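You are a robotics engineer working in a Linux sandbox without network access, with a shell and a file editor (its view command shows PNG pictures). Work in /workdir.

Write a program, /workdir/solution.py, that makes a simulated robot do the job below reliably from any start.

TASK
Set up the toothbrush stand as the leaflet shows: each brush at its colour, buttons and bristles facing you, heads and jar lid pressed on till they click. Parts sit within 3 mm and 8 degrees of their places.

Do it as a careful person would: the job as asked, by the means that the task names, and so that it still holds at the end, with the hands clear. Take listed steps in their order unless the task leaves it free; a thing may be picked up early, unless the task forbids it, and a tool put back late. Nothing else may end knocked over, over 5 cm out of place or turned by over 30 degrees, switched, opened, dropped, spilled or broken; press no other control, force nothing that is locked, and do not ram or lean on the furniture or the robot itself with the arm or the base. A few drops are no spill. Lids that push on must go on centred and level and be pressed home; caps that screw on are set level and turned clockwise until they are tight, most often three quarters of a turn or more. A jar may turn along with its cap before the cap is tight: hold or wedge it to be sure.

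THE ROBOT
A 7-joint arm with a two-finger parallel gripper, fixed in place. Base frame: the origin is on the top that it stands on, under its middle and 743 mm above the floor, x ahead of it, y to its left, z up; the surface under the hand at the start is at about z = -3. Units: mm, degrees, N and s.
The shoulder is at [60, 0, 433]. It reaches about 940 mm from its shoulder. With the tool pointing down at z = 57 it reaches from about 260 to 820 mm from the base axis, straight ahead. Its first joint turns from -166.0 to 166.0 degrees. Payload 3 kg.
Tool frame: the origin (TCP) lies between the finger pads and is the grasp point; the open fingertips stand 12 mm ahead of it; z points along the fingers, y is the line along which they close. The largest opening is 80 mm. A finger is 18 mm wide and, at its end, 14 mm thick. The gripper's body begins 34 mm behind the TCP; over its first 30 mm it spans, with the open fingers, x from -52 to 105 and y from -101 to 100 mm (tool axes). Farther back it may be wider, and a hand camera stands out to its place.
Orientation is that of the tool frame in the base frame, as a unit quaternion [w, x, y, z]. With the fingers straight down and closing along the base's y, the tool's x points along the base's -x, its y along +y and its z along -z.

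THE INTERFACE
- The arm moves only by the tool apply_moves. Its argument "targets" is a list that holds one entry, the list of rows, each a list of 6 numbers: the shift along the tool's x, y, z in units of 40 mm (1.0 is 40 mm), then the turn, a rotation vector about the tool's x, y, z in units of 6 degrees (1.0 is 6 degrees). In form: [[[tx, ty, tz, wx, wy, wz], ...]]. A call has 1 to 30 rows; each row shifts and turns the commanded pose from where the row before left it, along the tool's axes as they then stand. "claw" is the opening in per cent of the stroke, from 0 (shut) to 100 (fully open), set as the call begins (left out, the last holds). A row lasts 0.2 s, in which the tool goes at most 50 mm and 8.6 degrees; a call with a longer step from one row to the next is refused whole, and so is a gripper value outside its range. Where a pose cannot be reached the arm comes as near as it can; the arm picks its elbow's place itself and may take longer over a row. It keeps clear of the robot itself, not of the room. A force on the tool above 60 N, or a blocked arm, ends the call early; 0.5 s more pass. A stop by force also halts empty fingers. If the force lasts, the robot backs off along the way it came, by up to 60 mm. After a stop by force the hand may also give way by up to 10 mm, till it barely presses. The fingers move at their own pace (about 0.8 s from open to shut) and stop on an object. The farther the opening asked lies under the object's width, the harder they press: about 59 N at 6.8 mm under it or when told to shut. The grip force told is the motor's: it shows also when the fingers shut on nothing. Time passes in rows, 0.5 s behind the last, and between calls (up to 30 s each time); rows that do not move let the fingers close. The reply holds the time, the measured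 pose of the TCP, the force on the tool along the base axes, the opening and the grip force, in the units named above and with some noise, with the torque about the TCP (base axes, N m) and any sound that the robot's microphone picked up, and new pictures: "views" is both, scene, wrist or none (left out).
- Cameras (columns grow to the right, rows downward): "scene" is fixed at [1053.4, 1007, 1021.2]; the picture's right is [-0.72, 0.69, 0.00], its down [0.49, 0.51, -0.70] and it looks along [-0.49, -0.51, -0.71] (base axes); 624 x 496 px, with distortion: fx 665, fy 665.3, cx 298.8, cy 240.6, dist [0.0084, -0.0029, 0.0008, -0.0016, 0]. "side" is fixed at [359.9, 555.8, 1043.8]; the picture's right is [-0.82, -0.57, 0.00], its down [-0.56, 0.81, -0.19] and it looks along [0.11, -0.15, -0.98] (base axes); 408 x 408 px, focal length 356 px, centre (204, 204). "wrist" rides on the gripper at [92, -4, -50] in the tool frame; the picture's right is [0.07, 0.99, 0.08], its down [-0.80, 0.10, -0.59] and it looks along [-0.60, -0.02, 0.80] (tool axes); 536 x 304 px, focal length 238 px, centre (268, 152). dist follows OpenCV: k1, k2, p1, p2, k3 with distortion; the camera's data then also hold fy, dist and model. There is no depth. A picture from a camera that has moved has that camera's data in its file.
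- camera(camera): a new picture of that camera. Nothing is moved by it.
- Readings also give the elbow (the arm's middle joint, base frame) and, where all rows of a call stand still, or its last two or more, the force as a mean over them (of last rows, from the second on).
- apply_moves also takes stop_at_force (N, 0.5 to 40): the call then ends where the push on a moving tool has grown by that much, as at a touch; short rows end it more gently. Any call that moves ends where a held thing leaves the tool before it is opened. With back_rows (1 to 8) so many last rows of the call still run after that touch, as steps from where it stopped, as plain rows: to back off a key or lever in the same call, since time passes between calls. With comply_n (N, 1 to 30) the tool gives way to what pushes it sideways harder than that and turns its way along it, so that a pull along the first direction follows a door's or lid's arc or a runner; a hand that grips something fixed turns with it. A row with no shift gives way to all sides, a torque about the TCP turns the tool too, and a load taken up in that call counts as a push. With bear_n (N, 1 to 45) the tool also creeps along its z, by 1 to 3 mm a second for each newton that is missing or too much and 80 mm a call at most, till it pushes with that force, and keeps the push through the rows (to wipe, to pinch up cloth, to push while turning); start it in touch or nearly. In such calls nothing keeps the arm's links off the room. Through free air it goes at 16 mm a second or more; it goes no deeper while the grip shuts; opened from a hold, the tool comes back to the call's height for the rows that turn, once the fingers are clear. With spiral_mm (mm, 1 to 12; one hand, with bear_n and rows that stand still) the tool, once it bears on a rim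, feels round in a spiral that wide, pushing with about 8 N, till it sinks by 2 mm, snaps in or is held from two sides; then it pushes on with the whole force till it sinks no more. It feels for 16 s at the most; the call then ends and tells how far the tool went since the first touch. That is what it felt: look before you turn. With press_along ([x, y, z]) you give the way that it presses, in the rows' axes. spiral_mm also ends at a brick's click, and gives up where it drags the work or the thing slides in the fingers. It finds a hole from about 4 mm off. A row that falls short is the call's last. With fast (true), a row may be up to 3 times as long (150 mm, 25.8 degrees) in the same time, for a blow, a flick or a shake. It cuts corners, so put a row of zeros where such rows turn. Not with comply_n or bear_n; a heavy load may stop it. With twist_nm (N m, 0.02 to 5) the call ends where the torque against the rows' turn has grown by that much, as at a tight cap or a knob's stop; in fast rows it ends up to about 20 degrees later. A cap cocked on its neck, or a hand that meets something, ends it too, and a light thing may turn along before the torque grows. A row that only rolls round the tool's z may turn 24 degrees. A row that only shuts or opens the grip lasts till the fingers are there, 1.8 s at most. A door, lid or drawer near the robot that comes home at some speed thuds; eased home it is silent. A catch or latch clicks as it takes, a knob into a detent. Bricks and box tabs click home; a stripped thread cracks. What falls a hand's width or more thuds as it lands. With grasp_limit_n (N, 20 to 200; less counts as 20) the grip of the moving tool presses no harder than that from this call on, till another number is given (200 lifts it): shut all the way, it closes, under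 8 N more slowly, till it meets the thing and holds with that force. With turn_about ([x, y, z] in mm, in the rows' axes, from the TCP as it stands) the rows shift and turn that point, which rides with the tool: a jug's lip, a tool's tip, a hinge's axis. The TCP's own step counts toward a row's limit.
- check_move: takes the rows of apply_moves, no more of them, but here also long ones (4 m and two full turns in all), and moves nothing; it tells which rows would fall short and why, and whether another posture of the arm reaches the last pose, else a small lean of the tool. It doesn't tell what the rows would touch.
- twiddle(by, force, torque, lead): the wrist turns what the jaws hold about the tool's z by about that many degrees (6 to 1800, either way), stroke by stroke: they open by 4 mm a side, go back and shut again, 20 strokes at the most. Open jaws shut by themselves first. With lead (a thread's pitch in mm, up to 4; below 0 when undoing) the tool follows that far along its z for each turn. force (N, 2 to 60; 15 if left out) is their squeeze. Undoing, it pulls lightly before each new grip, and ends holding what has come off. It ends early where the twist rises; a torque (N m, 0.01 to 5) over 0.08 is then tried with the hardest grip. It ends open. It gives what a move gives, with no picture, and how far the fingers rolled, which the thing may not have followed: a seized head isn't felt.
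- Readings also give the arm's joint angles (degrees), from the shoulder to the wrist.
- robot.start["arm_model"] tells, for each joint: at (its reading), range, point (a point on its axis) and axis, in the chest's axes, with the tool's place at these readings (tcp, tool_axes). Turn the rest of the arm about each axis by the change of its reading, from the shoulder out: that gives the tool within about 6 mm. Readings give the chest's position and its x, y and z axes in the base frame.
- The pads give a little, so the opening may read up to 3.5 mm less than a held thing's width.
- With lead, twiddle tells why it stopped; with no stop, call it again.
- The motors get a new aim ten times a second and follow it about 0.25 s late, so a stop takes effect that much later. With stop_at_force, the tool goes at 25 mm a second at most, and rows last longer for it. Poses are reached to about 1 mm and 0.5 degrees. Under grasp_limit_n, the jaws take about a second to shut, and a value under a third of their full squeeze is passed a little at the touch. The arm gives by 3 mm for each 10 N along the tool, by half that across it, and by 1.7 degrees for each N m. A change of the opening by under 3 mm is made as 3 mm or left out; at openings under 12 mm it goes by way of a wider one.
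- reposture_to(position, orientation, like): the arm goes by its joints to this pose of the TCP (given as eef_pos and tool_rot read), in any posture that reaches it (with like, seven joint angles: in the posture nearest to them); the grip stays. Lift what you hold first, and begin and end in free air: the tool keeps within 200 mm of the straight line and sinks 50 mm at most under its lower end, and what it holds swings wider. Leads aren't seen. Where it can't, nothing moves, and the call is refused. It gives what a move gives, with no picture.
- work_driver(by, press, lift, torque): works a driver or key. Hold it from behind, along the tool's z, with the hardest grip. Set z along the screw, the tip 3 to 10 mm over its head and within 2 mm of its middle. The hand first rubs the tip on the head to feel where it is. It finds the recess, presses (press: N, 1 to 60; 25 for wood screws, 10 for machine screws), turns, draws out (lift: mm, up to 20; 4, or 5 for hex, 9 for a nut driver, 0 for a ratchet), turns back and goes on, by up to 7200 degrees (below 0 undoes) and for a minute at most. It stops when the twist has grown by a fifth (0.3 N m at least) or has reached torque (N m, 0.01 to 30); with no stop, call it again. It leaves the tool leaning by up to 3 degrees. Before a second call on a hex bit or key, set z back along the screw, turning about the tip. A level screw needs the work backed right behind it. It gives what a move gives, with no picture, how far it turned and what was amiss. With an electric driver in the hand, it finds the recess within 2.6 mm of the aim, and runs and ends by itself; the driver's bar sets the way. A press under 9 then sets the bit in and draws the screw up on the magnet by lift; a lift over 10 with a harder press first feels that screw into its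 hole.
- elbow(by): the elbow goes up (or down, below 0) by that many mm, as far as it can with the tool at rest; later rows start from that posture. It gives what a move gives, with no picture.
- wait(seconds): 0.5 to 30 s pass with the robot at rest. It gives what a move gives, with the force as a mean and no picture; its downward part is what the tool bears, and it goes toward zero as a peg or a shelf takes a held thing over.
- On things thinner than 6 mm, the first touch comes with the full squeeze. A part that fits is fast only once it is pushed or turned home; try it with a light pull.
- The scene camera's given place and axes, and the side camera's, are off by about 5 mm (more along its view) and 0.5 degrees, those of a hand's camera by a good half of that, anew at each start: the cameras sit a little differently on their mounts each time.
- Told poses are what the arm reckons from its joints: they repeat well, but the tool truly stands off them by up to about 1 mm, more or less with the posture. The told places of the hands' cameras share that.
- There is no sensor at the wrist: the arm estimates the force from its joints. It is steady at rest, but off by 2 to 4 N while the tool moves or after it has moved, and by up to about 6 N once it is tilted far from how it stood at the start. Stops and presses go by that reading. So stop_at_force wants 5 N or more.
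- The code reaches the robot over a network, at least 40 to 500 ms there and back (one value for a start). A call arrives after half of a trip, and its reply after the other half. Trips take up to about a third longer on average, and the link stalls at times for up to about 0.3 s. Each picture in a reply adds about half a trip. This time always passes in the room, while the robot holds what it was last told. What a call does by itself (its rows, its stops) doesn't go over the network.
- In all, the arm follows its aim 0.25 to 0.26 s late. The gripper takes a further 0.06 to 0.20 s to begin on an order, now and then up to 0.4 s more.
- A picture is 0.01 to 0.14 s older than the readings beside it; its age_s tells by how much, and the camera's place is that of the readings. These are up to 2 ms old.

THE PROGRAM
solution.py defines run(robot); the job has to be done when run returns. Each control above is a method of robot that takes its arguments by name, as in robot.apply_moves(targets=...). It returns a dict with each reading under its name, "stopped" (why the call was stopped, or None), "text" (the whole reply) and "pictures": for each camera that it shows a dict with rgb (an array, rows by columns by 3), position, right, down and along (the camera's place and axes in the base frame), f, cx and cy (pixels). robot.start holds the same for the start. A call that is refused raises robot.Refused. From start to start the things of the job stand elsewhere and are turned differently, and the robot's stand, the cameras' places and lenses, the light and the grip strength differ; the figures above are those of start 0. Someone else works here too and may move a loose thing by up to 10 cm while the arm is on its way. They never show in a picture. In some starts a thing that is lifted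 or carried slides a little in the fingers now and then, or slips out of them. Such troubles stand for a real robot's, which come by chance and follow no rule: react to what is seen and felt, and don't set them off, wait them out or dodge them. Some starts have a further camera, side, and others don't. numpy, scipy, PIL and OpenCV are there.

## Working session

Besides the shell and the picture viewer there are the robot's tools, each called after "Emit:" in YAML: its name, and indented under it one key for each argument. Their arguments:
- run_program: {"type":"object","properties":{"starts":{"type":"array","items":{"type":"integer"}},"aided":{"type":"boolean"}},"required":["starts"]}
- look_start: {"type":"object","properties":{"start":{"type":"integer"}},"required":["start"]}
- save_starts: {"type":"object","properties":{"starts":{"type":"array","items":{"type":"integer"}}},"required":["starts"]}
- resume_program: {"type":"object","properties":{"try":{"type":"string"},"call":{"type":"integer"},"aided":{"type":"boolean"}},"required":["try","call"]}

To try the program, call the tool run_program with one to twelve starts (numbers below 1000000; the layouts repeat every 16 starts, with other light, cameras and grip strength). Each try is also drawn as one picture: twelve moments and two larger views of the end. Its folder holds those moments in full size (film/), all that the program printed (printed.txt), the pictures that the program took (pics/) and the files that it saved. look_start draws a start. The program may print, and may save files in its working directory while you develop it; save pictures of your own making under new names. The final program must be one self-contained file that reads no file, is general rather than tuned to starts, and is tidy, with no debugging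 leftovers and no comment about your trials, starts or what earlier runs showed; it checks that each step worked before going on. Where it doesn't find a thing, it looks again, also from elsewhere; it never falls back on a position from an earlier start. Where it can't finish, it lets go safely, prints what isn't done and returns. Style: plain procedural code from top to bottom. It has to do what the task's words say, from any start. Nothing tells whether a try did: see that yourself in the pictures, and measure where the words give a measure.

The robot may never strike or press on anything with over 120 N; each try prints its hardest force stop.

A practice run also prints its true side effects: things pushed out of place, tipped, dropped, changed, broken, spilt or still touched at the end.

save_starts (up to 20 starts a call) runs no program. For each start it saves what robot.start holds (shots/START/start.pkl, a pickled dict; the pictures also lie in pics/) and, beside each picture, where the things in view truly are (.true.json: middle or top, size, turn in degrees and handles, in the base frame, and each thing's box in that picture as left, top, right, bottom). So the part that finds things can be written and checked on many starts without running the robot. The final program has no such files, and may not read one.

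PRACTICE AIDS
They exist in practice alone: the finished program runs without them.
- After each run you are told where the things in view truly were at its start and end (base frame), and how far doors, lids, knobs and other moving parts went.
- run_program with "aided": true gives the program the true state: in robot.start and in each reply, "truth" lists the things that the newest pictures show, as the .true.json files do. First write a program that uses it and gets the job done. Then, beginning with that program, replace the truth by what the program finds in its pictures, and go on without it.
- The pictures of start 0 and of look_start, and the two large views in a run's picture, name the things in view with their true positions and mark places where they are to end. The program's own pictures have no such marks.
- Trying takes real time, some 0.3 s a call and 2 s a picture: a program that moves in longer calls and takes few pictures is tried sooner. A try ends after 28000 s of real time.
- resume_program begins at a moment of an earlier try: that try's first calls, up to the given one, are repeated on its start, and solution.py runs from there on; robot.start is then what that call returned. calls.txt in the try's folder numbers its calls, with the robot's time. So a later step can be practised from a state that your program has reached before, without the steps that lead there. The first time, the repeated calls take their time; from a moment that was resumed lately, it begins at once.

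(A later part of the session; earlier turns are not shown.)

```bash
cd /workdir && ls && wc -l src/* && cat src/10_shapes* src/20_arm*
```

```text
__pycache__
dev
lg.sh
mk.sh
pics
runs
shots
solution.py
src
start0
tr.py
v
  267 src/10_shapes.py
  186 src/20_arm.py
  246 src/30_vision.py
  221 src/35_find.py
  168 src/40_survey.py
  279 src/50_handling.py
   96 src/60_main.py
 1463 total
"""Sets up the family toothbrush stand in the leaflet's order.

The hand camera surveys the table and is calibrated from those pictures. Every part is found
by its colour, measured by fitting its outline, gripped in a way that clears its neighbours,
measured again in the fingers, set down by feel and checked in a last picture.
Units are mm, degrees and N. A pose is a 4 x 4 matrix.
"""
from itertools import combinations, product

import cv2
import numpy as np
from scipy.ndimage import maximum_filter
from scipy.optimize import least_squares, linear_sum_assignment
from scipy.spatial import KDTree
from scipy.spatial.transform import Rotation

STRAIGHTEST_ELBOW = 42.0    # the arm is not stretched beyond this angle of its middle joint
ARM_RADIUS = 85.0           # round the forearm and the wrist
FOUND, SURE = 0.45, 0.68     # the trust from which a part counts as found, and from which the search ends
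TABLE_REACH = 560.0         # parts are looked for this far round the stand
MOST_TROUBLES = 8           # so many setbacks are put right before giving up
LEAST_PLAY = 8.0            # the fingers open at least this much wider than a part
TRAVEL_ROOM = 25.0          # kept free round the hand and its load on the way


class Trouble(Exception):
    """A step did not work."""


# ---------------------------------------------------------------- poses

def frame(position=(0, 0, 0), yaw=0.0, pitch=0.0, roll=0.0):
    pose = np.eye(4)
    pose[:3, :3] = Rotation.from_euler("ZYX", [yaw, pitch, roll], degrees=True).as_matrix()
    pose[:3, 3] = position
    return pose


def tool_frame(position, side, lean=0.0):
    """Fingers down, the camera towards the bearing `side`; a positive lean raises the camera."""
    return frame(position, side, -lean, 180)


def carry(pose, points):
    return np.asarray(points, float) @ pose[:3, :3].T + pose[:3, 3]


def inverse(pose):
    return np.linalg.inv(pose)


def shifted(pose, by):
    moved = pose.copy()
    moved[:3, 3] += by
    return moved


def raised(pose, by):
    return shifted(pose, (0, 0, by))


def turn_of(pose):
    return Rotation.from_matrix(pose[:3, :3]).as_rotvec(degrees=True)


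def small_move(step):
    """The pose of a shift and a rotation vector."""
    pose = np.eye(4)
    pose[:3, :3] = Rotation.from_rotvec(step[3:6], degrees=True).as_matrix()
    pose[:3, 3] = step[:3]
    return pose


def unit(vectors):
    return vectors / (np.linalg.norm(vectors, axis=-1, keepdims=True) + 1e-12)


def wrap(angle):
    return (angle + 180) % 360 - 180


def bearing(vector):
    return np.degrees(np.arctan2(vector[..., 1], vector[..., 0]))


def yaw_of(pose):
    return bearing(pose[:3, 0])


def tilt_of(pose):
    return np.degrees(np.arccos(np.clip(pose[2, 2], -1, 1)))


# ---------------------------------------------------------------- shapes

def solid(levels, x=0.0, y=0.0, hole=False, rims=(0, -1), paint="own"):
    """A stack of rounded rectangles, each (z, corner radius[, half core x, half core y]).

    `rims` are the levels that show as edges. A hole is cut from the solids listed before it.
    """
    levels = np.array([list(level) + [0] * (4 - len(level)) for level in levels], float)
    return {"levels": levels, "at": np.array([x, y], float), "hole": hole, "rims": rims, "paint": paint}


def block(z0, z1, half_x, half_y, corner=0.2, **more):
    section = (corner, half_x - corner, half_y - corner)
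    return solid([(z0, *section), (z1, *section)], **more)


def rod(z0, z1, radius, **more):
    return solid([(z0, radius), (z1, radius)], **more)


# The parts at their nominal size, each standing on its origin with its front towards -y.
BRUSH_COLOURS = ("red", "yellow", "green", "blue")
PLATE_TOP, RING_TOP, PIN_TOP, PIN_X, PIN_Y, RING_Y = 16.3, 26.7, 38.0, 112.0, 35.7, -31.7
RINGS = {"cup": (-91.9, 26.0), "tube": (-24.0, 15.5), "timer": (30.8, 13.5), "jar": (91.8, 22.2)}
RAIL_TOP, HOLES_X, HOLE_Y, TAG_Y = 15.1, (-87.0, -29.0, 29.0, 87.0), 2.9, -17.9
HANDLE_TOP, SHAFT_TOP, JAR_TOP, LID_PLUG, BOARD_TOP = 120.6, 137.4, 40.1, 5.4, 9.8
SHAPES = {
    "stand": [block(0, PLATE_TOP, 134.6, 69.8, 15.7)]
    + [ring for x, radius in RINGS.values() for ring in (
        rod(PLATE_TOP, RING_TOP, radius + 2.4, x=x, y=RING_Y),
        rod(PLATE_TOP, RING_TOP, radius, x=x, y=RING_Y, hole=True))]
    + [rod(PLATE_TOP, PIN_TOP, 3.8, x=x, y=PIN_Y, paint=None) for x in (-PIN_X, PIN_X)],
    "rail": [block(0, RAIL_TOP, 122.5, 24.1, 8.1)]
    + [rod(0, RAIL_TOP, 4.4, x=x, hole=True, rims=(-1,), paint=None) for x in (-PIN_X, PIN_X)]
    + [rod(0, RAIL_TOP, 13.75, x=x, y=HOLE_Y, hole=True, rims=(-1,), paint=None) for x in HOLES_X]
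    + [block(RAIL_TOP - 1, RAIL_TOP + 0.2, 13.5, 4.3, x=x, y=TAG_Y, rims=(-1,), paint=None) for x in HOLES_X],
    "handle": [solid([(0, 13.0), (40, 12.9), (80, 12.9), (95, 12.7), (110, 11.5), (HANDLE_TOP, 8.7)]),
               rod(HANDLE_TOP, SHAFT_TOP, 2.1, rims=(-1,), paint=None)],
    "head": [solid([(0, 6.2), (12, 6.3), (25, 5.7), (40, 3.5), (52, 2.8)], rims=(0,)),
             block(51, 72.8, 5.0, 2.25, 1.5, rims=(-1,)),
             block(54, 71.2, 4.15, 4.2, 1.0, y=-6.45, paint="white")],
    "cup": [solid([(0, 24.4), (72.1, 27.85)]),
            solid([(4, 21.4), (72.1, 24.9)], hole=True, rims=(-1,), paint="inside")],
    "tube": [rod(0, 18.7, 14.5, paint=None),
             solid([(18.7, 14.4, 0), (60, 9.3, 7.8), (101, 1.35, 19.8)], rims=(-1,)),
             block(101, 107.5, 21.3, 1.1, rims=(-1,), paint="white")],
    "timer": [rod(0, 10.2, 12.45), rod(10.2, 59.3, 11.85, rims=(), paint=None), rod(59.3, 68.8, 12.45)],
    "jar": [rod(0, JAR_TOP, 21.2), rod(4, JAR_TOP, 17.6, hole=True, rims=(-1,), paint=None)],
    "lid": [rod(0, LID_PLUG, 17.5, rims=(), paint=None),
            solid([(LID_PLUG, 21.15), (13.5, 21.15), (15.1, 19.8)], rims=(0, 1, 2))],
}
BUTTON = [block(43.5, 87, 4.5, 0.6, y=-12.9)]
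LEAFLET_WIDTH, LEAFLET_HEIGHT = 420.0, 270.0
FINGERTIP_EDGES = (((9, 44.3, 9.9), (0, 0, 1)), ((9, 48.9, 4.5), (0, 1, 0)))    # tool frame: point, outward
ROBOT_MOUNT = [block(0, 102, 192, 203, x=-40), rod(100, 900, 48, x=-150, y=150), rod(100, 480, 95, x=50)]


def resized(shape, factor):
    return [dict(s, levels=s["levels"] * factor, at=s["at"] * factor) for s in shape]


def finger_shapes(gap):
    """The fingers in the tool frame."""
    return [piece for side in (-1, 1) for piece in (
        block(-10, 12, 9, 7, y=side * (gap / 2 + 7)),
        block(-22, -10, 10, 9, y=side * (gap / 2 + 11)),
        block(-36, -22, 11, 12, y=side * (gap / 2 + 15)))]


def hand_shape(camera):
    """The gripper's body, the box on its back, the wrist, and the camera on its strut."""
    x, y, z = camera
    return [solid([(-165, 20, 14, 82), (-100, 20, 12, 83), (-34, 8, 13, 93)]),
            block(-98, -42, 16, 22, x=-36), rod(-300, -125, 50),
            block(z - 32, z + 14, 22, 20, 4, x=x + 5, y=y / 2), block(-115, z - 8, 35, 9, x=55)]


def section_at(piece, z):
    levels = piece["levels"]
    return [np.interp(z, levels[:, 0], levels[:, k]) for k in (1, 2, 3)]


def distance_to(shape, points):
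    """Signed distance of points, given in the shape's own frame."""
    z = points[..., 2]
    nearest = np.full(z.shape, 1e3)
    for piece in shape:
        radius, half_x, half_y = section_at(piece, z)
        a = np.abs(points[..., 0] - piece["at"][0]) - half_x
        b = np.abs(points[..., 1] - piece["at"][1]) - half_y
        beside = np.hypot(np.maximum(a, 0), np.maximum(b, 0)) + np.minimum(np.maximum(a, b), 0) - radius
        below = piece["levels"][0, 0] - z
        if piece["hole"]:
            nearest = np.maximum(nearest, -np.maximum(beside, below))
        else:
            beyond = np.maximum(below, z - piece["levels"][-1, 0])
            outside = np.hypot(np.maximum(beside, 0), np.maximum(beyond, 0))
            nearest = np.minimum(nearest, outside + np.minimum(np.maximum(beside, beyond), 0))
    return nearest


def loop_of(piece, z, spacing):
    """Points round one section of a solid, and their outward directions."""
    radius, half_x, half_y = section_at(piece, z)
    count = 4 * int(np.ceil(radius * np.pi / 2 / spacing))
    angle = (np.arange(count) + 0.5) * 2 * np.pi / count
    outward = [np.column_stack([np.cos(angle), np.sin(angle)])]
    core = [np.sign(outward[0]) * (half_x, half_y)]
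    for normal in np.array([(0, 1), (0, -1), (1, 0), (-1, 0)]):
        count = int(round(2 * (half_x if normal[1] else half_y) / spacing))
        along = (2 * np.arange(count) + 1.0) / max(count, 1) - 1
        core.append((normal + np.outer(along, normal[::-1])) * (half_x, half_y))
        outward.append(np.tile(normal, (count, 1)))
    outward = np.vstack(outward)
    points = np.vstack(core) + radius * outward + piece["at"]
    return np.insert(points, 2, z, axis=1), np.insert(outward, 2, 0, axis=1)


def surface_of(shape, spacing):
    """Points all over a shape, with their normals and paints."""
    points, normals, paints = [], [], []
    for piece in shape:
        z0, z1 = piece["levels"][[0, -1], 0]
        for z in np.linspace(z0, z1, int((z1 - z0) / spacing) + 2):
            loop, outward = loop_of(piece, z, spacing)
            points.append(loop)
            normals.append(-outward if piece["hole"] else outward)
        for z, up in () if piece["hole"] else ((z0, -1), (z1, 1)):
            radius, *core = section_at(piece, z)
            x, y = (np.linspace(-radius - half, radius + half, int(2 * (radius + half) / spacing) + 3)[1:-1]
                    for half in core)
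            face = np.stack(np.meshgrid(x + piece["at"][0], y + piece["at"][1], z), -1).reshape(-1, 3)
            points.append(face[distance_to([piece], face) < 0.01])
            normals.append(np.tile((0, 0, up), (len(points[-1]), 1)))
        paints += [piece["paint"]] * (sum(map(len, points)) - len(paints))
    points, normals = np.vstack(points), np.vstack(normals)
    bare = (np.abs(distance_to(shape, points - 0.02 * normals)) < 0.1) \
        & (distance_to(shape, points + 0.1 * normals) > 0) & (distance_to(shape, points - 0.5 * normals) < 0.3)
    return points[bare], normals[bare], np.array(paints, object)[bare]


def outline_of(shape, eye, spacing):
    """Points on a shape's rims and on its contour as seen from `eye`, with the edges' directions."""
    points, directions = [], []
    for piece in shape:
        for rim in piece["rims"]:
            loop, outward = loop_of(piece, piece["levels"][rim, 0], spacing)
            points.append(loop)
            directions.append(np.cross((0, 0, 1), outward))
        z0, z1 = piece["levels"][[0, -1], 0]
        z = np.arange(z0 + spacing / 2, z1 - spacing / 4, spacing)
        radius, half_x, half_y = section_at(piece, z)
        grows = (np.array(section_at(piece, z + 0.1)) - (radius, half_x, half_y)) / 0.1
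        for side in (1, -1):
            corner = np.zeros((len(z), 2))
            for _ in range(2):
                to_eye = eye[:2] - piece["at"] - corner
                cosine = (radius + grows[0] * (eye[2] - z)) / np.linalg.norm(to_eye, axis=1)
                angle = np.radians(bearing(to_eye)) + side * np.arccos(np.clip(cosine, -1, 1))
                outward = np.column_stack([np.cos(angle), np.sin(angle)])
                corner = np.sign(outward) * np.column_stack([half_x, half_y])
            real = np.abs(cosine) < 1
            points.append(np.column_stack([piece["at"] + corner + radius[:, None] * outward, z])[real])
            slope = np.sign(outward) * grows[1:].T + grows[0][:, None] * outward
            directions.append(np.insert(slope, 2, 1, axis=1)[real])
    return np.vstack(points), np.vstack(directions)


def new_thing(name, shape, pose=None, kind=None, colour=None, spacing=3.5):
    """Anything in the room. Its pose is None while it is not known."""
    cloud = surface_of(shape, spacing)[0]
    low, high = cloud.min(axis=0), cloud.max(axis=0)
    return {"name": name, "kind": kind, "colour": colour, "shape": shape, "pose": pose, "cloud": cloud,
            "low": low, "high": high, "middle": np.array([0, 0, high[2] / 2]) if kind else (low + high) / 2}


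# ---------------------------------------------------------------- reach and clearance

def arm_chain(job, angles):
    """For rows of joint angles: the tool's poses, and each joint's point and axis."""
    model = job["robot"].start["arm_model"]
    turn = np.tile(np.eye(3), (len(angles), 1, 1))
    shift = np.tile(np.array(job["robot"].start["chest position"], float), (len(angles), 1))
    points, axes = [], []
    for joint, (point, axis) in enumerate(zip(np.array(model["point"]), unit(np.array(model["axis"])))):
        points.append(turn @ point + shift)
        axes.append(turn @ axis)
        change = np.outer(angles[:, joint] - model["at"][joint], axis)
        turn = turn @ Rotation.from_rotvec(change, degrees=True).as_matrix()
        shift = points[-1] - turn @ point
    tools = np.tile(np.eye(4), (len(angles), 1, 1))
    tools[:, :3, :3] = turn @ job["first_tool"][:3, :3]
    tools[:, :3, 3] = turn @ np.array(model["tcp"]) + shift
    return tools, np.stack(points, 1), np.stack(axes, 1)


def swing_and_side(tool):
    """A tool's orientation as its swing away from straight down, and the camera's bearing before it."""
    axis = np.cross((0, 0, -1), tool[:3, 2])
    swing = unit(axis) * np.arctan2(np.linalg.norm(axis), -tool[2, 2])
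    return swing, bearing(Rotation.from_rotvec(-swing).apply(tool[:3, 0]))


def postures(job, tools):
    """Elbow-up joint angles for tool poses, and the degrees left to the nearest joint's end (-99: out of reach)."""
    tools = np.array(tools)
    low, high = np.array(job["robot"].start["arm_model"]["range"]).T
    angles = np.tile([0.0, 20, 0, 120, 0, 40, 0], (len(tools), 1))
    angles[:, 0] = bearing(tools[:, :3, 3] - 210 * tools[:, :3, 2] - job["shoulder"])
    middle = (low[6] + high[6]) / 2
    angles[:, 6] = middle + wrap(angles[:, 0] + 180 - [swing_and_side(t)[1] for t in tools] - middle)
    for step in range(24):
        now, points, axes = arm_chain(job, angles)
        turn = Rotation.from_matrix(tools[:, :3, :3] @ now[:, :3, :3].transpose(0, 2, 1)).as_rotvec()
        miss = np.hstack([(tools[:, :3, 3] - now[:, :3, 3]) / 300, turn])
        effect = np.concatenate([np.cross(axes, now[:, None, :3, 3] - points) / 300, axes], 2)
        relax = -np.radians(angles) * (0, 0, 0.5, 0, 0.25, 0, 0) * (step < 18)
        wanted = miss - np.einsum("nj,njk->nk", relax, effect)
        gram = effect.transpose(0, 2, 1) @ effect + 0.002 * np.eye(6)
        change = np.degrees(relax + (effect @ np.linalg.solve(gram, wanted[..., None]))[..., 0])
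        angles += change / np.maximum(1, np.abs(change).max(axis=1, keepdims=True) / 20)
        angles[:, 3] = np.maximum(angles[:, 3], STRAIGHTEST_ELBOW - 5)
    low[3] = STRAIGHTEST_ELBOW
    spare = np.minimum(angles - low, high - angles)
    spare[:, 6] = 9 + spare[:, 6] / 5    # at the last joint's end the arm helps out with its elbow
    return angles, np.where(np.linalg.norm(miss, axis=1) < 0.004, spare.min(axis=1), -99)


def obstacles(job, without=()):
    """Points on everything that stands in the room."""
    skipped = [thing["name"] for thing in without] + [job["held"]["name"] if job["held"] else None]
    return np.vstack([carry(thing["pose"], thing["cloud"]) for name, thing in job["things"].items()
                      if thing["pose"] is not None and name not in skipped])


def room_round(shape, pose, cloud, enough=TRAVEL_ROOM + 1):
    """The distance between a shape and the nearest point of a cloud, told up to `enough`."""
    local = (cloud - pose[:3, 3]) @ pose[:3, :3]
    least = enough
    for piece in shape:
        if not piece["hole"]:
            levels = piece["levels"]
            near = local[(local[:, 2] < levels[-1, 0] + least) & (local[:, 2] > levels[0, 0] - least)]
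            half = (levels[:, 1:2] + levels[:, 2:]).max(axis=0) + max(least, 0)
            near = near[(np.abs(near[:, 0] - piece["at"][0]) < half[0]) & (np.abs(near[:, 1] - piece["at"][1]) < half[1])]
            least = distance_to([piece], near).min(initial=least)
    return least


def hand_room(job, tool, gap, cloud, enough=TRAVEL_ROOM + 1):
    """The free room round the hand and its fingers."""
    above_table = carry(tool, job["hand"]["cloud"])[:, 2].min() - job["lowest"]
    return min(above_table, room_round(finger_shapes(gap) + job["hand"]["shape"], tool, cloud, enough))


def arm_room(job, angles, cloud):
    """The free room round the forearm and the wrist, for rows of joint angles."""
    points = arm_chain(job, angles)[1]
    spine = points[:, None, 3] + np.linspace(0, 1, 7)[:, None] * (points[:, None, 4] - points[:, None, 3])
    distance = KDTree(cloud).query(spine, distance_upper_bound=150)[0]
    return np.minimum(distance, spine[..., 2] - job["lowest"]).min(axis=1) - ARM_RADIUS


# ---------------------------------------------------------------- moving

def note(job, reply):
    """Keeps the newest readings."""
    w, x, y, z = reply["tool_rot"]
    job["tool"] = frame(reply["eef_pos"])
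    job["tool"][:3, :3] = Rotation.from_quat([x, y, z, w]).as_matrix()
    job["reply"] = reply
    job["gap"] = reply["finger_gap"]
    job["clicks"] += any(sound in reply["text"].partition("heard")[2] for sound in ("click", "snap"))
    if job["held"]:
        job["held"]["pose"] = job["tool"] @ job["grip"]
    return reply


def send(job, rows, **options):
    reply = note(job, job["robot"].apply_moves(targets=[np.array(rows, float).tolist()], **options))
    if job["held"] and (job["gap"] < 2 or reply["grip_force"] < 0.6):
        part, job["held"] = job["held"], None
        part["pose"], part["last_place"] = None, np.r_[job["tool"][:2, 3], job["table"] + 20]
        raise Trouble(f"the {part['name']} slipped out of the fingers")
    return reply


def stand_still(job, rows=1, **options):
    return send(job, np.zeros((rows, 6)), **options)


def follow(job, path, **options):
    """Moves the tool through poses, a row for each. Tells whether it went all the way."""
    steps = [inverse(a) @ b for a, b in zip([job["tool"]] + path, path)]
    rows = [np.r_[step[:3, 3] / 40, turn_of(step) / 6] for step in steps]
    for first in range(0, len(rows), 30):
        if send(job, rows[first:first + 30], **options)["stopped"]:
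            return False
    return True


def line(start, end, step=45.0, twist=None):
    """Poses along a straight move that begins and ends gently, at most `step` apart."""
    (swing0, side0), (swing1, side1) = swing_and_side(start), swing_and_side(end)
    twist = wrap(side1 - side0) if twist is None else twist
    shift = end[:3, 3] - start[:3, 3]
    turn = abs(twist) + np.degrees(np.linalg.norm(swing1 - swing0))
    count = int(np.ceil(max(np.linalg.norm(shift) / step, turn / 8.3, 0.1)))
    pace = np.r_[0.5, np.ones(count - 1), 0.5]
    path = []
    for share in np.cumsum(pace) / pace.sum():
        pose = tool_frame(start[:3, 3] + share * shift, side0 + share * twist)
        pose[:3, :3] = Rotation.from_rotvec(swing0 + share * (swing1 - swing0)).as_matrix() @ pose[:3, :3]
        path.append(pose)
    return path


def go_straight(job, goal, step=45.0, **options):
    return follow(job, line(job["tool"], goal, step), **options)


def route(job, goal, gap):
    """The lowest clear path to a pose: up, across and down, turning the way that the wrist allows."""
    start = job["tool"]
    outward = [bearing(t[:3, 3] - 210 * t[:3, 2] - job["shoulder"]) for t in (start, goal)]
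    roughly = wrap(outward[1] - outward[0]) - (postures(job, [goal])[0][0, 6] - job["reply"]["joint angles"][6])
    twist = roughly + wrap(swing_and_side(goal)[1] - swing_and_side(start)[1] - roughly)
    cloud = obstacles(job)

    def room(tool):
        load = room_round(job["held"]["shape"], tool @ job["grip"], cloud) if job["held"] else np.inf
        return min(load, hand_room(job, tool, gap, cloud))

    needed = min(TRAVEL_ROOM, room(start) - 1, room(goal) - 1)
    for height in min(start[2, 3], goal[2, 3]) + np.arange(0, 420, 30):
        top = [raised(t, max(0, height - t[2, 3])) for t in (start, goal)]
        across = line(*top, step=18, twist=twist)
        away = [min(np.linalg.norm(t[:3, 3] - end[:3, 3]) for end in (start, goal)) for t in across]
        if all(room(t) >= min(TRAVEL_ROOM, needed + 0.2 * d) for t, d in zip(across, away)):
            angles, spare = postures(job, across)
            if spare.min() > -8 and arm_room(job, angles, cloud).min() > -10:
                up = line(start, top[0]) if height > start[2, 3] else []
                down = line(top[1], goal) if height > goal[2, 3] else []
                return up + line(*top, twist=twist) + down
    raise Trouble("there is no clear way for the arm")


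def travel(job, goal, gap=None):
    """Goes to a pose round all that is known, setting the fingers' opening on the way."""
    options = {} if gap is None else {"claw": gap / 0.8}
    for _ in range(3):
        if abs(job["reply"]["joint angles"][2]) > 25:
            note(job, job["robot"].elbow(by=100))
        follow(job, route(job, goal, max(job["gap"], gap or 0)), **options)
        if "force" in (job["reply"]["stopped"] or ""):
            raise Trouble("the arm met something on its way")
        miss = inverse(job["tool"]) @ goal
        if np.linalg.norm(miss[:3, 3]) < 4 and np.linalg.norm(turn_of(miss)) < 2.5:
            return
    raise Trouble("the arm fell short of its goal")
```

```bash
cd /workdir && cat src/30_vision* src/35_find*
```

```text
# ---------------------------------------------------------------- pictures

def new_view(job, picture, on_hand):
    told = np.eye(4)
    told[:3] = np.column_stack([picture[key] for key in ("right", "down", "along", "position")])
    return {"rgb": np.ascontiguousarray(picture["rgb"], np.uint8), "told": told, "on_hand": on_hand,
            "pose": told @ job["camera_error"] if on_hand else told, "tool": job["tool"], "gap": job["gap"],
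            "focal": np.array([picture["f"], picture.get("fy", picture["f"])]),
            "centre": np.array([picture["cx"], picture["cy"]]) - 0.5}


def snap(job, camera="wrist"):
    """A picture with the arm at rest."""
    reply = stand_still(job, views=camera)
    return new_view(job, reply["pictures"][camera], camera == "wrist")


def project(view, points):
    local = (points - view["pose"][:3, 3]) @ view["pose"][:3, :3]
    return local[..., :2] / np.maximum(local[..., 2:], 1e-3) * view["focal"] + view["centre"]


def rays_of(view, pixels):
    """Directions of pixels in the camera's own frame."""
    return unit(np.insert((pixels - view["centre"]) / view["focal"], 2, 1, axis=-1))


def pick_out(image, pixels, smooth=cv2.INTER_LINEAR):
    """An image's values at pixels of any array shape; zero outside it."""
    flat = np.clip(pixels, -9, 9999).reshape(-1, 2).astype(np.float32)
    padded = np.pad(flat, ((0, 1024 - len(flat) % 1024), (0, 0))).reshape(-1, 1024, 2)
    values = cv2.remap(image, padded, None, smooth)
    return values.reshape(-1, *image.shape[2:])[:len(flat)].reshape(pixels.shape[:-1] + image.shape[2:])


def open_pixels(view):
    """1 where the picture shows the room, 0 at its border and where the fingers are."""
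    if "open" not in view:
        view["open"] = np.pad(np.ones(np.subtract(view["rgb"].shape[:2], 6), np.float32), 3)
        for piece in finger_shapes(view["gap"]) if view["on_hand"] else ():
            corners = np.vstack([loop_of(piece, z, 50)[0] for z in piece["levels"][:, 0]])
            hull = cv2.convexHull(project(view, carry(view["tool"], corners)).round().astype(np.int32))
            cv2.fillConvexPoly(view["open"], hull, 0)
            cv2.polylines(view["open"], [hull], True, 0, 7)
    return view["open"]


def view_pose(job, target, side, lean, distance, roll):
    """The tool pose from which the hand camera sees a point clear of the fingers, rolled about the line of sight."""
    sight = job["mount"][:3, :3] @ unit(np.array([0, -0.12, 1]))
    tool = tool_frame((0, 0, 0), side, lean) @ small_move(np.r_[0, 0, 0, roll * sight])
    return shifted(tool, target - carry(tool, job["mount"][:3, 3] + distance * sight))


def table_grid(middle, reach, z, spacing):
    steps = np.arange(-reach, reach + 0.1, spacing)
    return np.stack(np.meshgrid(middle[0] + steps, middle[1] + steps, z), -1)[:, :, 0]


# ---------------------------------------------------------------- calibrating the hand camera

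def matched_features(views):
    """Features that two pictures share: the pictures' numbers and the two directions of sight."""
    sift = cv2.SIFT_create(contrastThreshold=0.015, enable_precise_upscale=True)
    for view in views:
        if "features" not in view:
            mask = cv2.erode(open_pixels(view), np.ones((15, 15))).astype(np.uint8)
            spots, looks = sift.detectAndCompute(cv2.cvtColor(view["rgb"], cv2.COLOR_RGB2GRAY), mask)
            view["features"] = rays_of(view, np.reshape([spot.pt for spot in spots], (-1, 2))), looks
    pairs, rays = [], []
    for (i, (rays_i, looks_i)), (j, (rays_j, looks_j)) in combinations(enumerate(v["features"] for v in views), 2):
        if min(len(rays_i), len(rays_j)) > 2:
            for best, second in cv2.BFMatcher().knnMatch(looks_i, looks_j, k=2):
                if best.distance < 0.75 * second.distance:
                    pairs.append((i, j))
                    rays.append((rays_i[best.queryIdx], rays_j[best.trainIdx]))
    return np.reshape(pairs, (-1, 2)).astype(int), np.reshape(rays, (-1, 2, 3))


def crossings(cameras, pairs, rays):
    """For pairs of sight lines: the angle by which they miss each other, where they meet, and how steeply."""
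    a, b = (np.einsum("nij,nj->ni", cameras[pairs[:, k], :3, :3], rays[:, k]) for k in (0, 1))
    origin = cameras[pairs[:, 0], :3, 3]
    base = cameras[pairs[:, 1], :3, 3] - origin
    normal = np.cross(a, b)
    miss = (normal * base).sum(1) / np.sqrt((np.cross(a, base) ** 2 + np.cross(b, base) ** 2).sum(1) + 1e-9)
    along = (np.cross(base, b) * normal).sum(1) / ((normal ** 2).sum(1) + 1e-9)
    return miss, origin + along[:, None] * a, np.linalg.norm(normal, axis=1) * np.sign(along)


def fingertip_edges(views, mount):
    """Where the edges of the open fingers' black tips are in the pictures: points, pixels and normals."""
    grey = np.log(np.mean([view["rgb"] for view in views], axis=(0, 3), dtype=np.float32) + 5)
    camera = dict(views[0], pose=mount)
    steps, found = np.arange(-9, 9.01, 0.1), []
    for side, (point, outward) in product((-1, 1), FINGERTIP_EDGES):
        point, outward = np.multiply(point, (1, side, 1)), np.multiply(outward, (1, side, 1))
        edge = project(camera, point + np.outer(np.linspace(-3, 3, 9), np.cross(outward, (1, 0, 0))))
        normal = unit(edge[-1] - edge[0])[::-1] * (1, -1)
        normal *= np.sign(normal @ (project(camera, point + outward) - edge[4]))
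        profile = pick_out(grey, edge[:, None] + np.outer(steps, normal), cv2.INTER_CUBIC).mean(axis=0)
        rise = profile[10:] - profile[:-10]
        if rise.max() > 0.12:
            found.append((point, edge[4] + steps[5 + rise.argmax()] * normal, normal))
    return found


def calibrate(job, views):
    """Finds how the hand camera truly sits and corrects the views. Gives the features' places."""
    pairs, rays = matched_features(views)
    told = np.array([view["told"] for view in views])
    focal = views[0]["focal"][0]
    likely = np.tile([0.4, 0.4, 0.4, 0.06, 0.06, 0.06], (len(views) + 1, 1))
    likely[0] = 3, 3, 4, 0.4, 0.4, 0.4

    def cameras(errors):
        mount, *arm = (small_move(e) for e in errors.reshape(-1, 6) * likely[:len(errors) // 6])
        return told @ mount @ (np.array(arm) if arm else np.eye(4))

    def mount(errors):
        return job["mount"] @ small_move(errors[:6] * likely[0])

    def misfit(errors, used, noise, tips):
        miss = crossings(cameras(errors), pairs[used], rays[used])[0] * focal / noise
        camera = dict(views[0], pose=mount(errors))
        beside = [(project(camera, point) - pixel) @ normal for point, pixel, normal in tips]
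        return np.r_[np.sign(miss) * np.sqrt(np.log1p(miss ** 2)), 6 * np.arcsinh(beside), errors]

    errors, tips = np.zeros(6), []
    for limit, noise, size in ((8, 1.5, 6), (3, 0.5, 6), (1.5, 0.3, likely.size)):
        used = np.abs(crossings(cameras(errors), pairs, rays)[0]) * focal < limit
        errors = np.pad(errors, (0, size - len(errors)))
        errors = least_squares(misfit, errors, args=(used, noise, tips), max_nfev=20).x
        tips = fingertip_edges(views, mount(errors))
    job["camera_error"] = small_move(errors[:6] * likely[0])
    for view, pose in zip(views, cameras(errors)):
        view["pose"] = pose
        view.pop("open", None)
    miss, places, steepness = crossings(cameras(errors), pairs, rays)
    return places[(np.abs(miss) * focal < 0.7) & (steepness > 0.15)]


# ---------------------------------------------------------------- measuring by outlines

def hidden(things, points, eye):
    """Which points lie behind one of the things."""
    behind = np.zeros(len(points), bool)
    for thing in things:
        to_local = inverse(thing["pose"])
        start = carry(to_local, points)
        way = carry(to_local, eye) - start
        length, way = np.linalg.norm(way, axis=1), unit(way) + 1e-9
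        walls = np.stack([(thing["low"] - start) / way, (thing["high"] - start) / way])
        enter, leave = np.maximum(walls.min(0).max(1), 0.6), np.minimum(walls.max(0).min(1), length)
        through = np.flatnonzero((enter < leave) & ~behind)
        if len(through):
            depth = enter[through, None] + np.outer((leave - enter)[through], np.linspace(0, 1, 28) ** 1.5)
            samples = start[through, None] + depth[..., None] * way[through, None]
            behind[through] = distance_to(thing["shape"], samples).min(axis=1) < -0.25
    return behind


def others(job, *things):
    """The things with known places, apart from these."""
    names = [thing["name"] for thing in things]
    return [t for name, t in job["things"].items() if name not in names and t["pose"] is not None]


def nearest_edges(view, pixels, normals, reach):
    """How far along each normal the most likely edge lies, and how clear it is (0 to 1)."""
    steps = np.arange(-reach - 1, reach + 1.01, 0.25)
    across = pixels[:, None] + normals[:, None] * steps[:, None]
    along = (normals[:, ::-1] * (0.8, -0.8))[:, None]
    image = view["rgb"].astype(np.float32)
    profile = sum(pick_out(image, across + k * along, cv2.INTER_CUBIC) for k in (-1, 0, 1)) / 3
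    slope = np.linalg.norm(profile[:, 4:] - profile[:, :-4], axis=2)
    before, here, after = slope[:, :-2], slope[:, 1:-1], slope[:, 2:]
    peak = here * ((here > before) & (here >= after))
    offset = steps[3:-3] + 0.125 * (before - after) / np.minimum(before - 2 * here + after, -1e-6) * (peak > 0)
    best = np.arange(len(pixels)), (np.minimum(peak, 50) * np.exp(-1.4 * (offset / reach) ** 2)).argmax(axis=1)
    return offset[best], np.clip((peak[best] - 5) / 20, 0, 1)


def fit_outline(job, thing, pose, views, slack, axes=None, reaches=(3, 2, 1.5, 1, 1)):
    """Moves a pose till the thing's outline lies on the pictures' edges.

    `slack` is the likely error of the pose along and about `axes`, then of the size in per cent.
    Gives the pose, the share of the outline that met an edge, and the size factor.
    """
    axes = frame(pose[:3, 3]) if axes is None else axes
    slack = np.maximum(np.pad(np.array(slack, float), (0, 7 - len(slack))), 1e-3)
    change, support = np.zeros(7), 0.0

    def moved(by):
        return axes @ small_move(by) @ inverse(axes) @ pose

    def drawn(view, points, by):
        return project(view, carry(moved(by), points * (1 + by[6] / 100)))

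    for number, reach in enumerate(reaches):
        if number % 2 == 0:
            outlines = [(view, *visible_outline(job, thing, moved(change), view)) for view in views]
            outlines = [outline for outline in outlines if len(outline[1]) > 5]
            if not outlines:
                return pose, 0.0, 1.0
        effects, offsets, weights = [], [], []
        for view, points, directions in outlines:
            pixels = drawn(view, points, change)
            normals = unit(drawn(view, points + 0.1 * directions, change) - pixels)[:, ::-1] * (1, -1)
            offset, weight = nearest_edges(view, pixels, normals, reach)
            effects.append(np.column_stack([((drawn(view, points, change + nudge) - pixels) * normals).sum(1) * 100
                                            for nudge in np.eye(7) / 100]))
            offsets.append(offset)
            weights.append(weight)
        effect, offset, weight = np.vstack(effects), np.concatenate(offsets), np.concatenate(weights)
        step = np.zeros(7)
        for _ in range(6):
            trust = weight / (1 + ((offset - effect @ step) / (0.35 * reach)) ** 2)
            step = np.linalg.solve(effect.T @ (effect * trust[:, None]) + np.diag(slack ** -2),
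                                   effect.T @ (trust * offset) - change / slack ** 2)
        change += step
        support = np.mean(np.minimum(3 * weight, 1) * (np.abs(offset - effect @ step) < 0.7))
    return moved(change), support, 1 + change[6] / 100


def best_fit(job, thing, pose, views, slack, axes=None):
    """Fits an outline to near edges and, if that is poor, to farther ones. Gives the pose and its support."""
    fits = []
    for first in ((), (6, 4), (12, 9, 6, 4)):
        fits.append(fit_outline(job, thing, pose, views, slack, axes, first + (3, 2, 1.5, 1, 1))[:2])
        if fits[-1][1] > SURE:
            break
    return max(fits, key=lambda fit: fit[1] + 0.04 * (fit is fits[0]))


def visible_outline(job, thing, pose, view):
    """The part of a thing's outline that a picture can show, in the thing's own frame."""
    eye = view["pose"][:3, 3]
    pixel = np.linalg.norm(carry(pose, thing["middle"]) - eye) / view["focal"][0]
    points, directions = outline_of(thing["shape"], carry(inverse(pose), eye), max(1.0, 2 * pixel))
    placed = carry(pose, points)
    shown = pick_out(open_pixels(view), project(view, placed)) > 0.99
    shown[shown] = ~hidden(others(job, thing) + [dict(thing, pose=pose)], placed[shown], eye)
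    return points[shown], directions[shown]


# ---------------------------------------------------------------- finding by colour and shape

# Each paint's hue, saturation and brightness against the stand's grey, as (none, full, full, none).
PAINTS = {
    "red": ((-22, -12, 17, 25), (0.42, 0.58, 1, 2), (0.08, 0.2, 9, 10)),
    "yellow": ((30, 38, 58, 68), (0.52, 0.74, 1, 2), (0.1, 0.25, 9, 10)),
    "green": ((68, 85, 145, 160), (0.2, 0.36, 1, 2), (0.08, 0.2, 9, 10)),
    "blue": ((200, 210, 240, 255), (0.26, 0.42, 1, 2), (0.08, 0.2, 9, 10)),
    "teal": ((145, 160, 195, 205), (0.3, 0.48, 1, 2), (0.04, 0.1, 9, 10)),
    "pink": ((-52, -38, -4, 5), (0.2, 0.3, 0.56, 0.68), (0.15, 0.3, 9, 10)),
    "orange": ((8, 15, 31, 38), (0.46, 0.62, 1, 2), (0.25, 0.55, 9, 10)),
    "bamboo": ((14, 24, 46, 56), (0.18, 0.3, 0.58, 0.7), (0.35, 0.65, 9, 10)),
    "white": ((-99, -98, 398, 399), (-2, -1, 0.15, 0.28), (0.4, 0.85, 9, 10)),
}
# For each kind: the height and radius of its clearest patch of colour, and the turn after which it looks the same.
LOOKS = {"rail": (15, 20, 360), "handle": (95, 11, 0), "head": (14, 5, 360), "cup": (50, 24, 0),
         "tube": (55, 12, 180), "timer": (65, 11, 0), "jar": (32, 20, 0), "lid": (13, 19, 0)}


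def paint_map(job, view, paint):
    """How well each pixel matches a paint, from 0 to 1."""
    if paint not in view:
        grey = job["grey"]["wrist" if view["on_hand"] else "scene"]
        hue, saturation, brightness = cv2.split(cv2.cvtColor(np.float32(view["rgb"] / grey), cv2.COLOR_RGB2HSV))
        values = (hue + 70) % 360 - 70, saturation, brightness
        view[paint] = np.float32(np.prod([np.interp(v, limits, (0, 1, 1, 0))
                                          for v, limits in zip(values, PAINTS[paint])], axis=0))
    return view[paint]


def stand_grey(job, views):
    """The colour of the stand's plate, which shows a camera's colour cast."""
    points = np.array([(x, y, PLATE_TOP) for x in range(-90, 91, 6) for y in range(10, 61, 10)]) * job["size"]
    points = carry(job["things"]["stand"]["pose"], points)
    colours = np.vstack([pick_out(view["rgb"], project(view, points)) for view in views])
    return np.median(colours[colours.min(axis=1) > 0], axis=0)


def free_pixels(view, things):
    """The open pixels of a picture, less those that these things cover."""
    free = open_pixels(view).copy()
    for thing in things:
        points = carry(thing["pose"], thing["cloud"])
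        points = points[(points - view["pose"][:3, 3]) @ view["pose"][:3, 2] > 20]
        if len(points) and thing["name"] != "robot":
            hull = cv2.convexHull(project(view, points).round().astype(np.int32))
            cv2.fillConvexPoly(free, hull, 0)
            cv2.polylines(free, [hull], True, 0, 3)
    return free


def paint_judge(job, part, views, near):
    """A function that rates poses near a place: the part's colours must fill its outline and end there."""
    layers = []
    for view in views:
        eye = view["pose"][:3, 3]
        ball = near + np.array(list(product((-12, 12), (-12, 12), (-part["middle"][2] / 2, 0, part["middle"][2]))))
        if pick_out(open_pixels(view), project(view, ball)).any():
            masked = [t for t in others(job, part) if hidden([t], ball, eye).mean() > (0.4 if t["low"][0] < -99 else 0)
                      or (t["colour"] == part["colour"] and t["name"] != part.get("base"))]
            free = free_pixels(view, masked)
            layers.append((view, np.dstack([free * paint_map(job, view, paint) for paint in (part["colour"], "white")] + [free])))
    points, normals, paints = part["samples"]
    own, white = paints == "own", paints == "white"

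    def rate(poses):
        poses = np.array(poses)
        placed = points @ poses[:, :3, :3].transpose(0, 2, 1) + poses[:, None, :3, 3]
        turned = normals @ poses[:, :3, :3].transpose(0, 2, 1)
        sums = np.zeros((4, len(poses)))
        for view, layer in layers:
            to_eye = view["pose"][:3, 3] - placed
            pixel = np.linalg.norm(view["pose"][:3, 3] - near) / view["focal"][0]
            facing = (unit(to_eye) * turned).sum(axis=2)
            inner = pick_out(layer, project(view, placed)) * np.maximum(facing, 0)[..., None]
            outer = pick_out(layer, project(view, placed + (2 + 1.5 * pixel) * turned)[:, own])
            outer *= np.maximum(0.35 - np.abs(facing[:, own]), 0)[..., None]
            sums += np.array([np.where(white, inner[..., 1], inner[..., 0]).sum(1), inner[..., 2].sum(1),
                              outer[..., 0].sum(1), outer[..., 2].sum(1)]) / max(pixel, 1)
        return sums[0] / (sums[1] + 0.02 * len(points)) - 0.6 * sums[2] / (sums[3] + 0.1)

    return rate


def climb(rate, pose, spread, axes):
    """The best-rated pose near this one, by a shrinking random search along and about `axes`."""
    dice, best = np.random.default_rng(0), np.zeros(6)
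    for shrink in (1, 0.6, 0.35, 0.2):
        steps = np.vstack([best, best + shrink * dice.normal(size=(70, 6)) * spread])
        poses = [axes @ small_move(step) @ inverse(axes) @ pose for step in steps]
        rates = rate(poses)
        best = steps[rates.argmax()]
    return poses[rates.argmax()]


def edge_field(views, grid, known=()):
    """The edges that the pictures agree on in a level plane, as doubled directions."""
    field, seen = 0, 0
    for view in views:
        pixels = project(view, grid)
        flat = cv2.GaussianBlur(np.log(pick_out(view["rgb"], pixels) + np.float32(20)), None, 0.7)
        shown = cv2.erode(pick_out(free_pixels(view, known), pixels), np.ones((5, 5)))
        doubled = ((cv2.Sobel(flat, -1, 1, 0) + 1j * cv2.Sobel(flat, -1, 0, 1)) ** 2).sum(axis=2)
        field, seen = field + shown * doubled / (np.abs(doubled) + 0.1), seen + shown
    field /= seen + 0.15 * len(views)
    return cv2.GaussianBlur(np.dstack([field.real, field.imag]).astype(np.float32), None, 1.0)


def match_from_above(views, shape, middle, reach, floor, known=()):
    """The upright pose at which a flat shape's top edges match the pictures best, and how well."""
    spacing, top = 2.5, shape[0]["levels"][-1, 0]
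    grid = table_grid(middle, reach + 165, floor + top, spacing)
    field = edge_field(views, grid, known)
    points, outward = (np.vstack(column) for column in zip(*(loop_of(piece, top, spacing) for piece in shape)))
    half = int(np.linalg.norm(points[:, :2], axis=1).max() / spacing) + 2
    best = (-1.0, None)
    for yaw in range(0, 360, 3) if shape[0]["levels"][0, 2] else (0,):
        pattern = np.zeros((2 * half + 1, 2 * half + 1, 2), np.float32)
        column, row = (carry(frame(yaw=yaw), points)[:, :2] / spacing + half).round().astype(int).T
        doubled = 2 * np.radians(bearing(outward) + yaw)
        np.add.at(pattern, (row, column), np.column_stack([np.cos(doubled), np.sin(doubled)]) / len(points))
        _, match, _, (column, row) = cv2.minMaxLoc(cv2.matchTemplate(field, pattern, cv2.TM_CCORR))
        if match > best[0]:
            best = match, frame((*grid[row + half, column + half, :2], floor), yaw)
    return best[1], best[0]


def colour_patches(job, part, views, middle, reach, z):
    """Places at one height where the pictures agree on a patch of the part's colour."""
    spacing = 3.0
    grid = table_grid(middle, reach, z, spacing)
    total = 0
    for view in views:
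        free = free_pixels(view, others(job, part))
        total = total + pick_out(np.dstack([free * paint_map(job, view, part["colour"]), free]), project(view, grid))
    share = total[..., 0] / (total[..., 1] + 0.1 * len(views))
    blur = 0.6 * LOOKS[part["kind"]][1] / spacing
    standing_out = cv2.GaussianBlur(share, None, blur) - 0.8 * cv2.GaussianBlur(share, None, 3 * blur)
    peaks = (standing_out == maximum_filter(standing_out, 7)) & (standing_out > 0.04)
    return grid[peaks][np.argsort(-standing_out[peaks])[:5]]


def guesses(job, part, views, middle, reach, lying):
    """Groups of likely poses of a part that stands or lies on a board or the table, and how rough they are."""
    height, _, period = LOOKS[part["kind"]]
    height *= job["size"]
    for floor in (job["table"] + BOARD_TOP * job["size"], job["table"]):
        if part["kind"] in ("rail", "lid") or (part["kind"] in ("cup", "jar") and not lying):
            shape = [piece for piece in part["shape"] if piece["levels"][-1, 0] > part["high"][2] - 1]
            pose = match_from_above(views, shape, middle, reach, floor, others(job, part))[0]
            flip = frame((0, 0, part["high"][2]), roll=180) if lying else np.eye(4)
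            for yaw in (0, 180) if period else (0,):
                yield [pose @ frame(yaw=yaw) @ flip], 0
        if part["kind"] != "rail" and not lying:
            for patch in colour_patches(job, part, views, middle, reach, floor + height):
                yield [frame(patch - (0, 0, height), yaw) for yaw in range(0, period or 1, 15)], 3
        elif part["kind"] != "rail":
            radius = max(piece["levels"][0, 1] for piece in part["shape"])
            for patch in colour_patches(job, part, views, middle, reach, floor + radius):
                yield [frame(patch, heading, 90) @ frame((0, 0, -height), yaw)
                       for heading in range(0, 360, 10) for yaw in range(0, period or 1, 90)], 9


def measure(job, part, views, poses, spread, slack):
    """Refines the best of some poses by colour, then by outline. Gives its trust (0 to 1) and the pose."""
    rate = paint_judge(job, part, views, np.mean([carry(pose, part["middle"]) for pose in poses], axis=0))
    rates = rate(poses)
    pose = poses[rates.argmax()]
    if rates.max() < 0.08:
        return 0.0, pose
    if spread and part["kind"] not in ("rail", "lid"):
        turn = 8 if LOOKS[part["kind"]][2] or tilt_of(pose) > 45 else 0
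        pose = climb(rate, pose, (spread, spread, 0, 0, 0, turn), frame(carry(pose, part["middle"])))
    pose, support = best_fit(job, part, pose, views, slack, frame(carry(pose, part["middle"])))
    return support * np.clip(rate([pose])[0] / (0.25 if part["colour"] == "white" else 0.4), 0, 1), pose


def search(job, part, views, middle, reach, lying=False):
    """The most trusted pose of a part within `reach` of a place: its trust and the pose."""
    slack = (3, 3, 1, 3 * lying, 3 * lying, 6 * (lying or LOOKS[part["kind"]][2] > 0))
    best = (0.0, None)
    for poses, spread in guesses(job, part, views, middle, reach, lying):
        best = max(best, measure(job, part, views, poses, spread, slack), key=lambda found: found[0])
        if best[0] > SURE:
            break
    return best


def button_turn(job, handle, views):
    """The turn of a handle's pose that puts its pale button where the pictures show it, and whether they do.

    If they do not, it is put where they could not look.
    """
    angles = np.arange(-180, 180)
    outward = np.column_stack([np.sin(np.radians(angles)), -np.cos(np.radians(angles)), 0 * angles])
    local = (13.6 * outward + np.outer(np.arange(48, 82, 3), (0, 0, 1))[:, None]) * job["size"]
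    points, outward = carry(handle["pose"], local), outward @ handle["pose"][:3, :3].T
    votes, weights = np.zeros(360), np.zeros(360)
    for view in views:
        eye, pixels = view["pose"][:3, 3], project(view, points)
        to_eye = unit(eye - points)
        across = to_eye - (to_eye @ handle["pose"][:3, 2])[..., None] * handle["pose"][:3, 2]
        weight = np.maximum((unit(across) * outward).sum(axis=2) - 0.5, 0) * pick_out(open_pixels(view), pixels)
        weight *= ~hidden(others(job, handle), points.reshape(-1, 3), eye).reshape(weight.shape)
        weight *= np.maximum(np.linalg.norm(across, axis=2) - 0.25, 0) * 250 / np.linalg.norm(eye - points[0, 0])
        if (weight > 0).mean() > 0.1:
            colours = pick_out(view["rgb"], pixels) / job["grey"]["wrist"]
            saturation = 1 - colours.min(axis=2) / (colours.max(axis=2) + 0.01)
            paleness = np.interp(saturation / np.percentile(saturation[weight > 0], 75), (0.5, 0.9), (1, -1))
            votes += (weight * paleness).mean(axis=0)
            weights += weight.mean(axis=0)
    evidence = votes / (weights + 0.004)
    apart = np.abs(wrap(angles[:, None] - angles))
    on_button = np.clip((24 - apart) / 8, 0, 1) @ evidence / 40
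    best = (on_button + 0.001 * np.maximum(1 - apart / 120, 0) @ evidence).argmax()
    button = new_thing("button", resized(BUTTON, job["size"]))
    outlined = max(fit_outline(job, button, handle["pose"] @ frame(yaw=angles[best]), [view], (0.3, 0.3, 0.5),
                               reaches=(2, 1.5))[1] for view in views)
    return angles[best], on_button[best] > 0.4 and outlined > 0.55 and weights[apart[best] < 27].min() > 0
```

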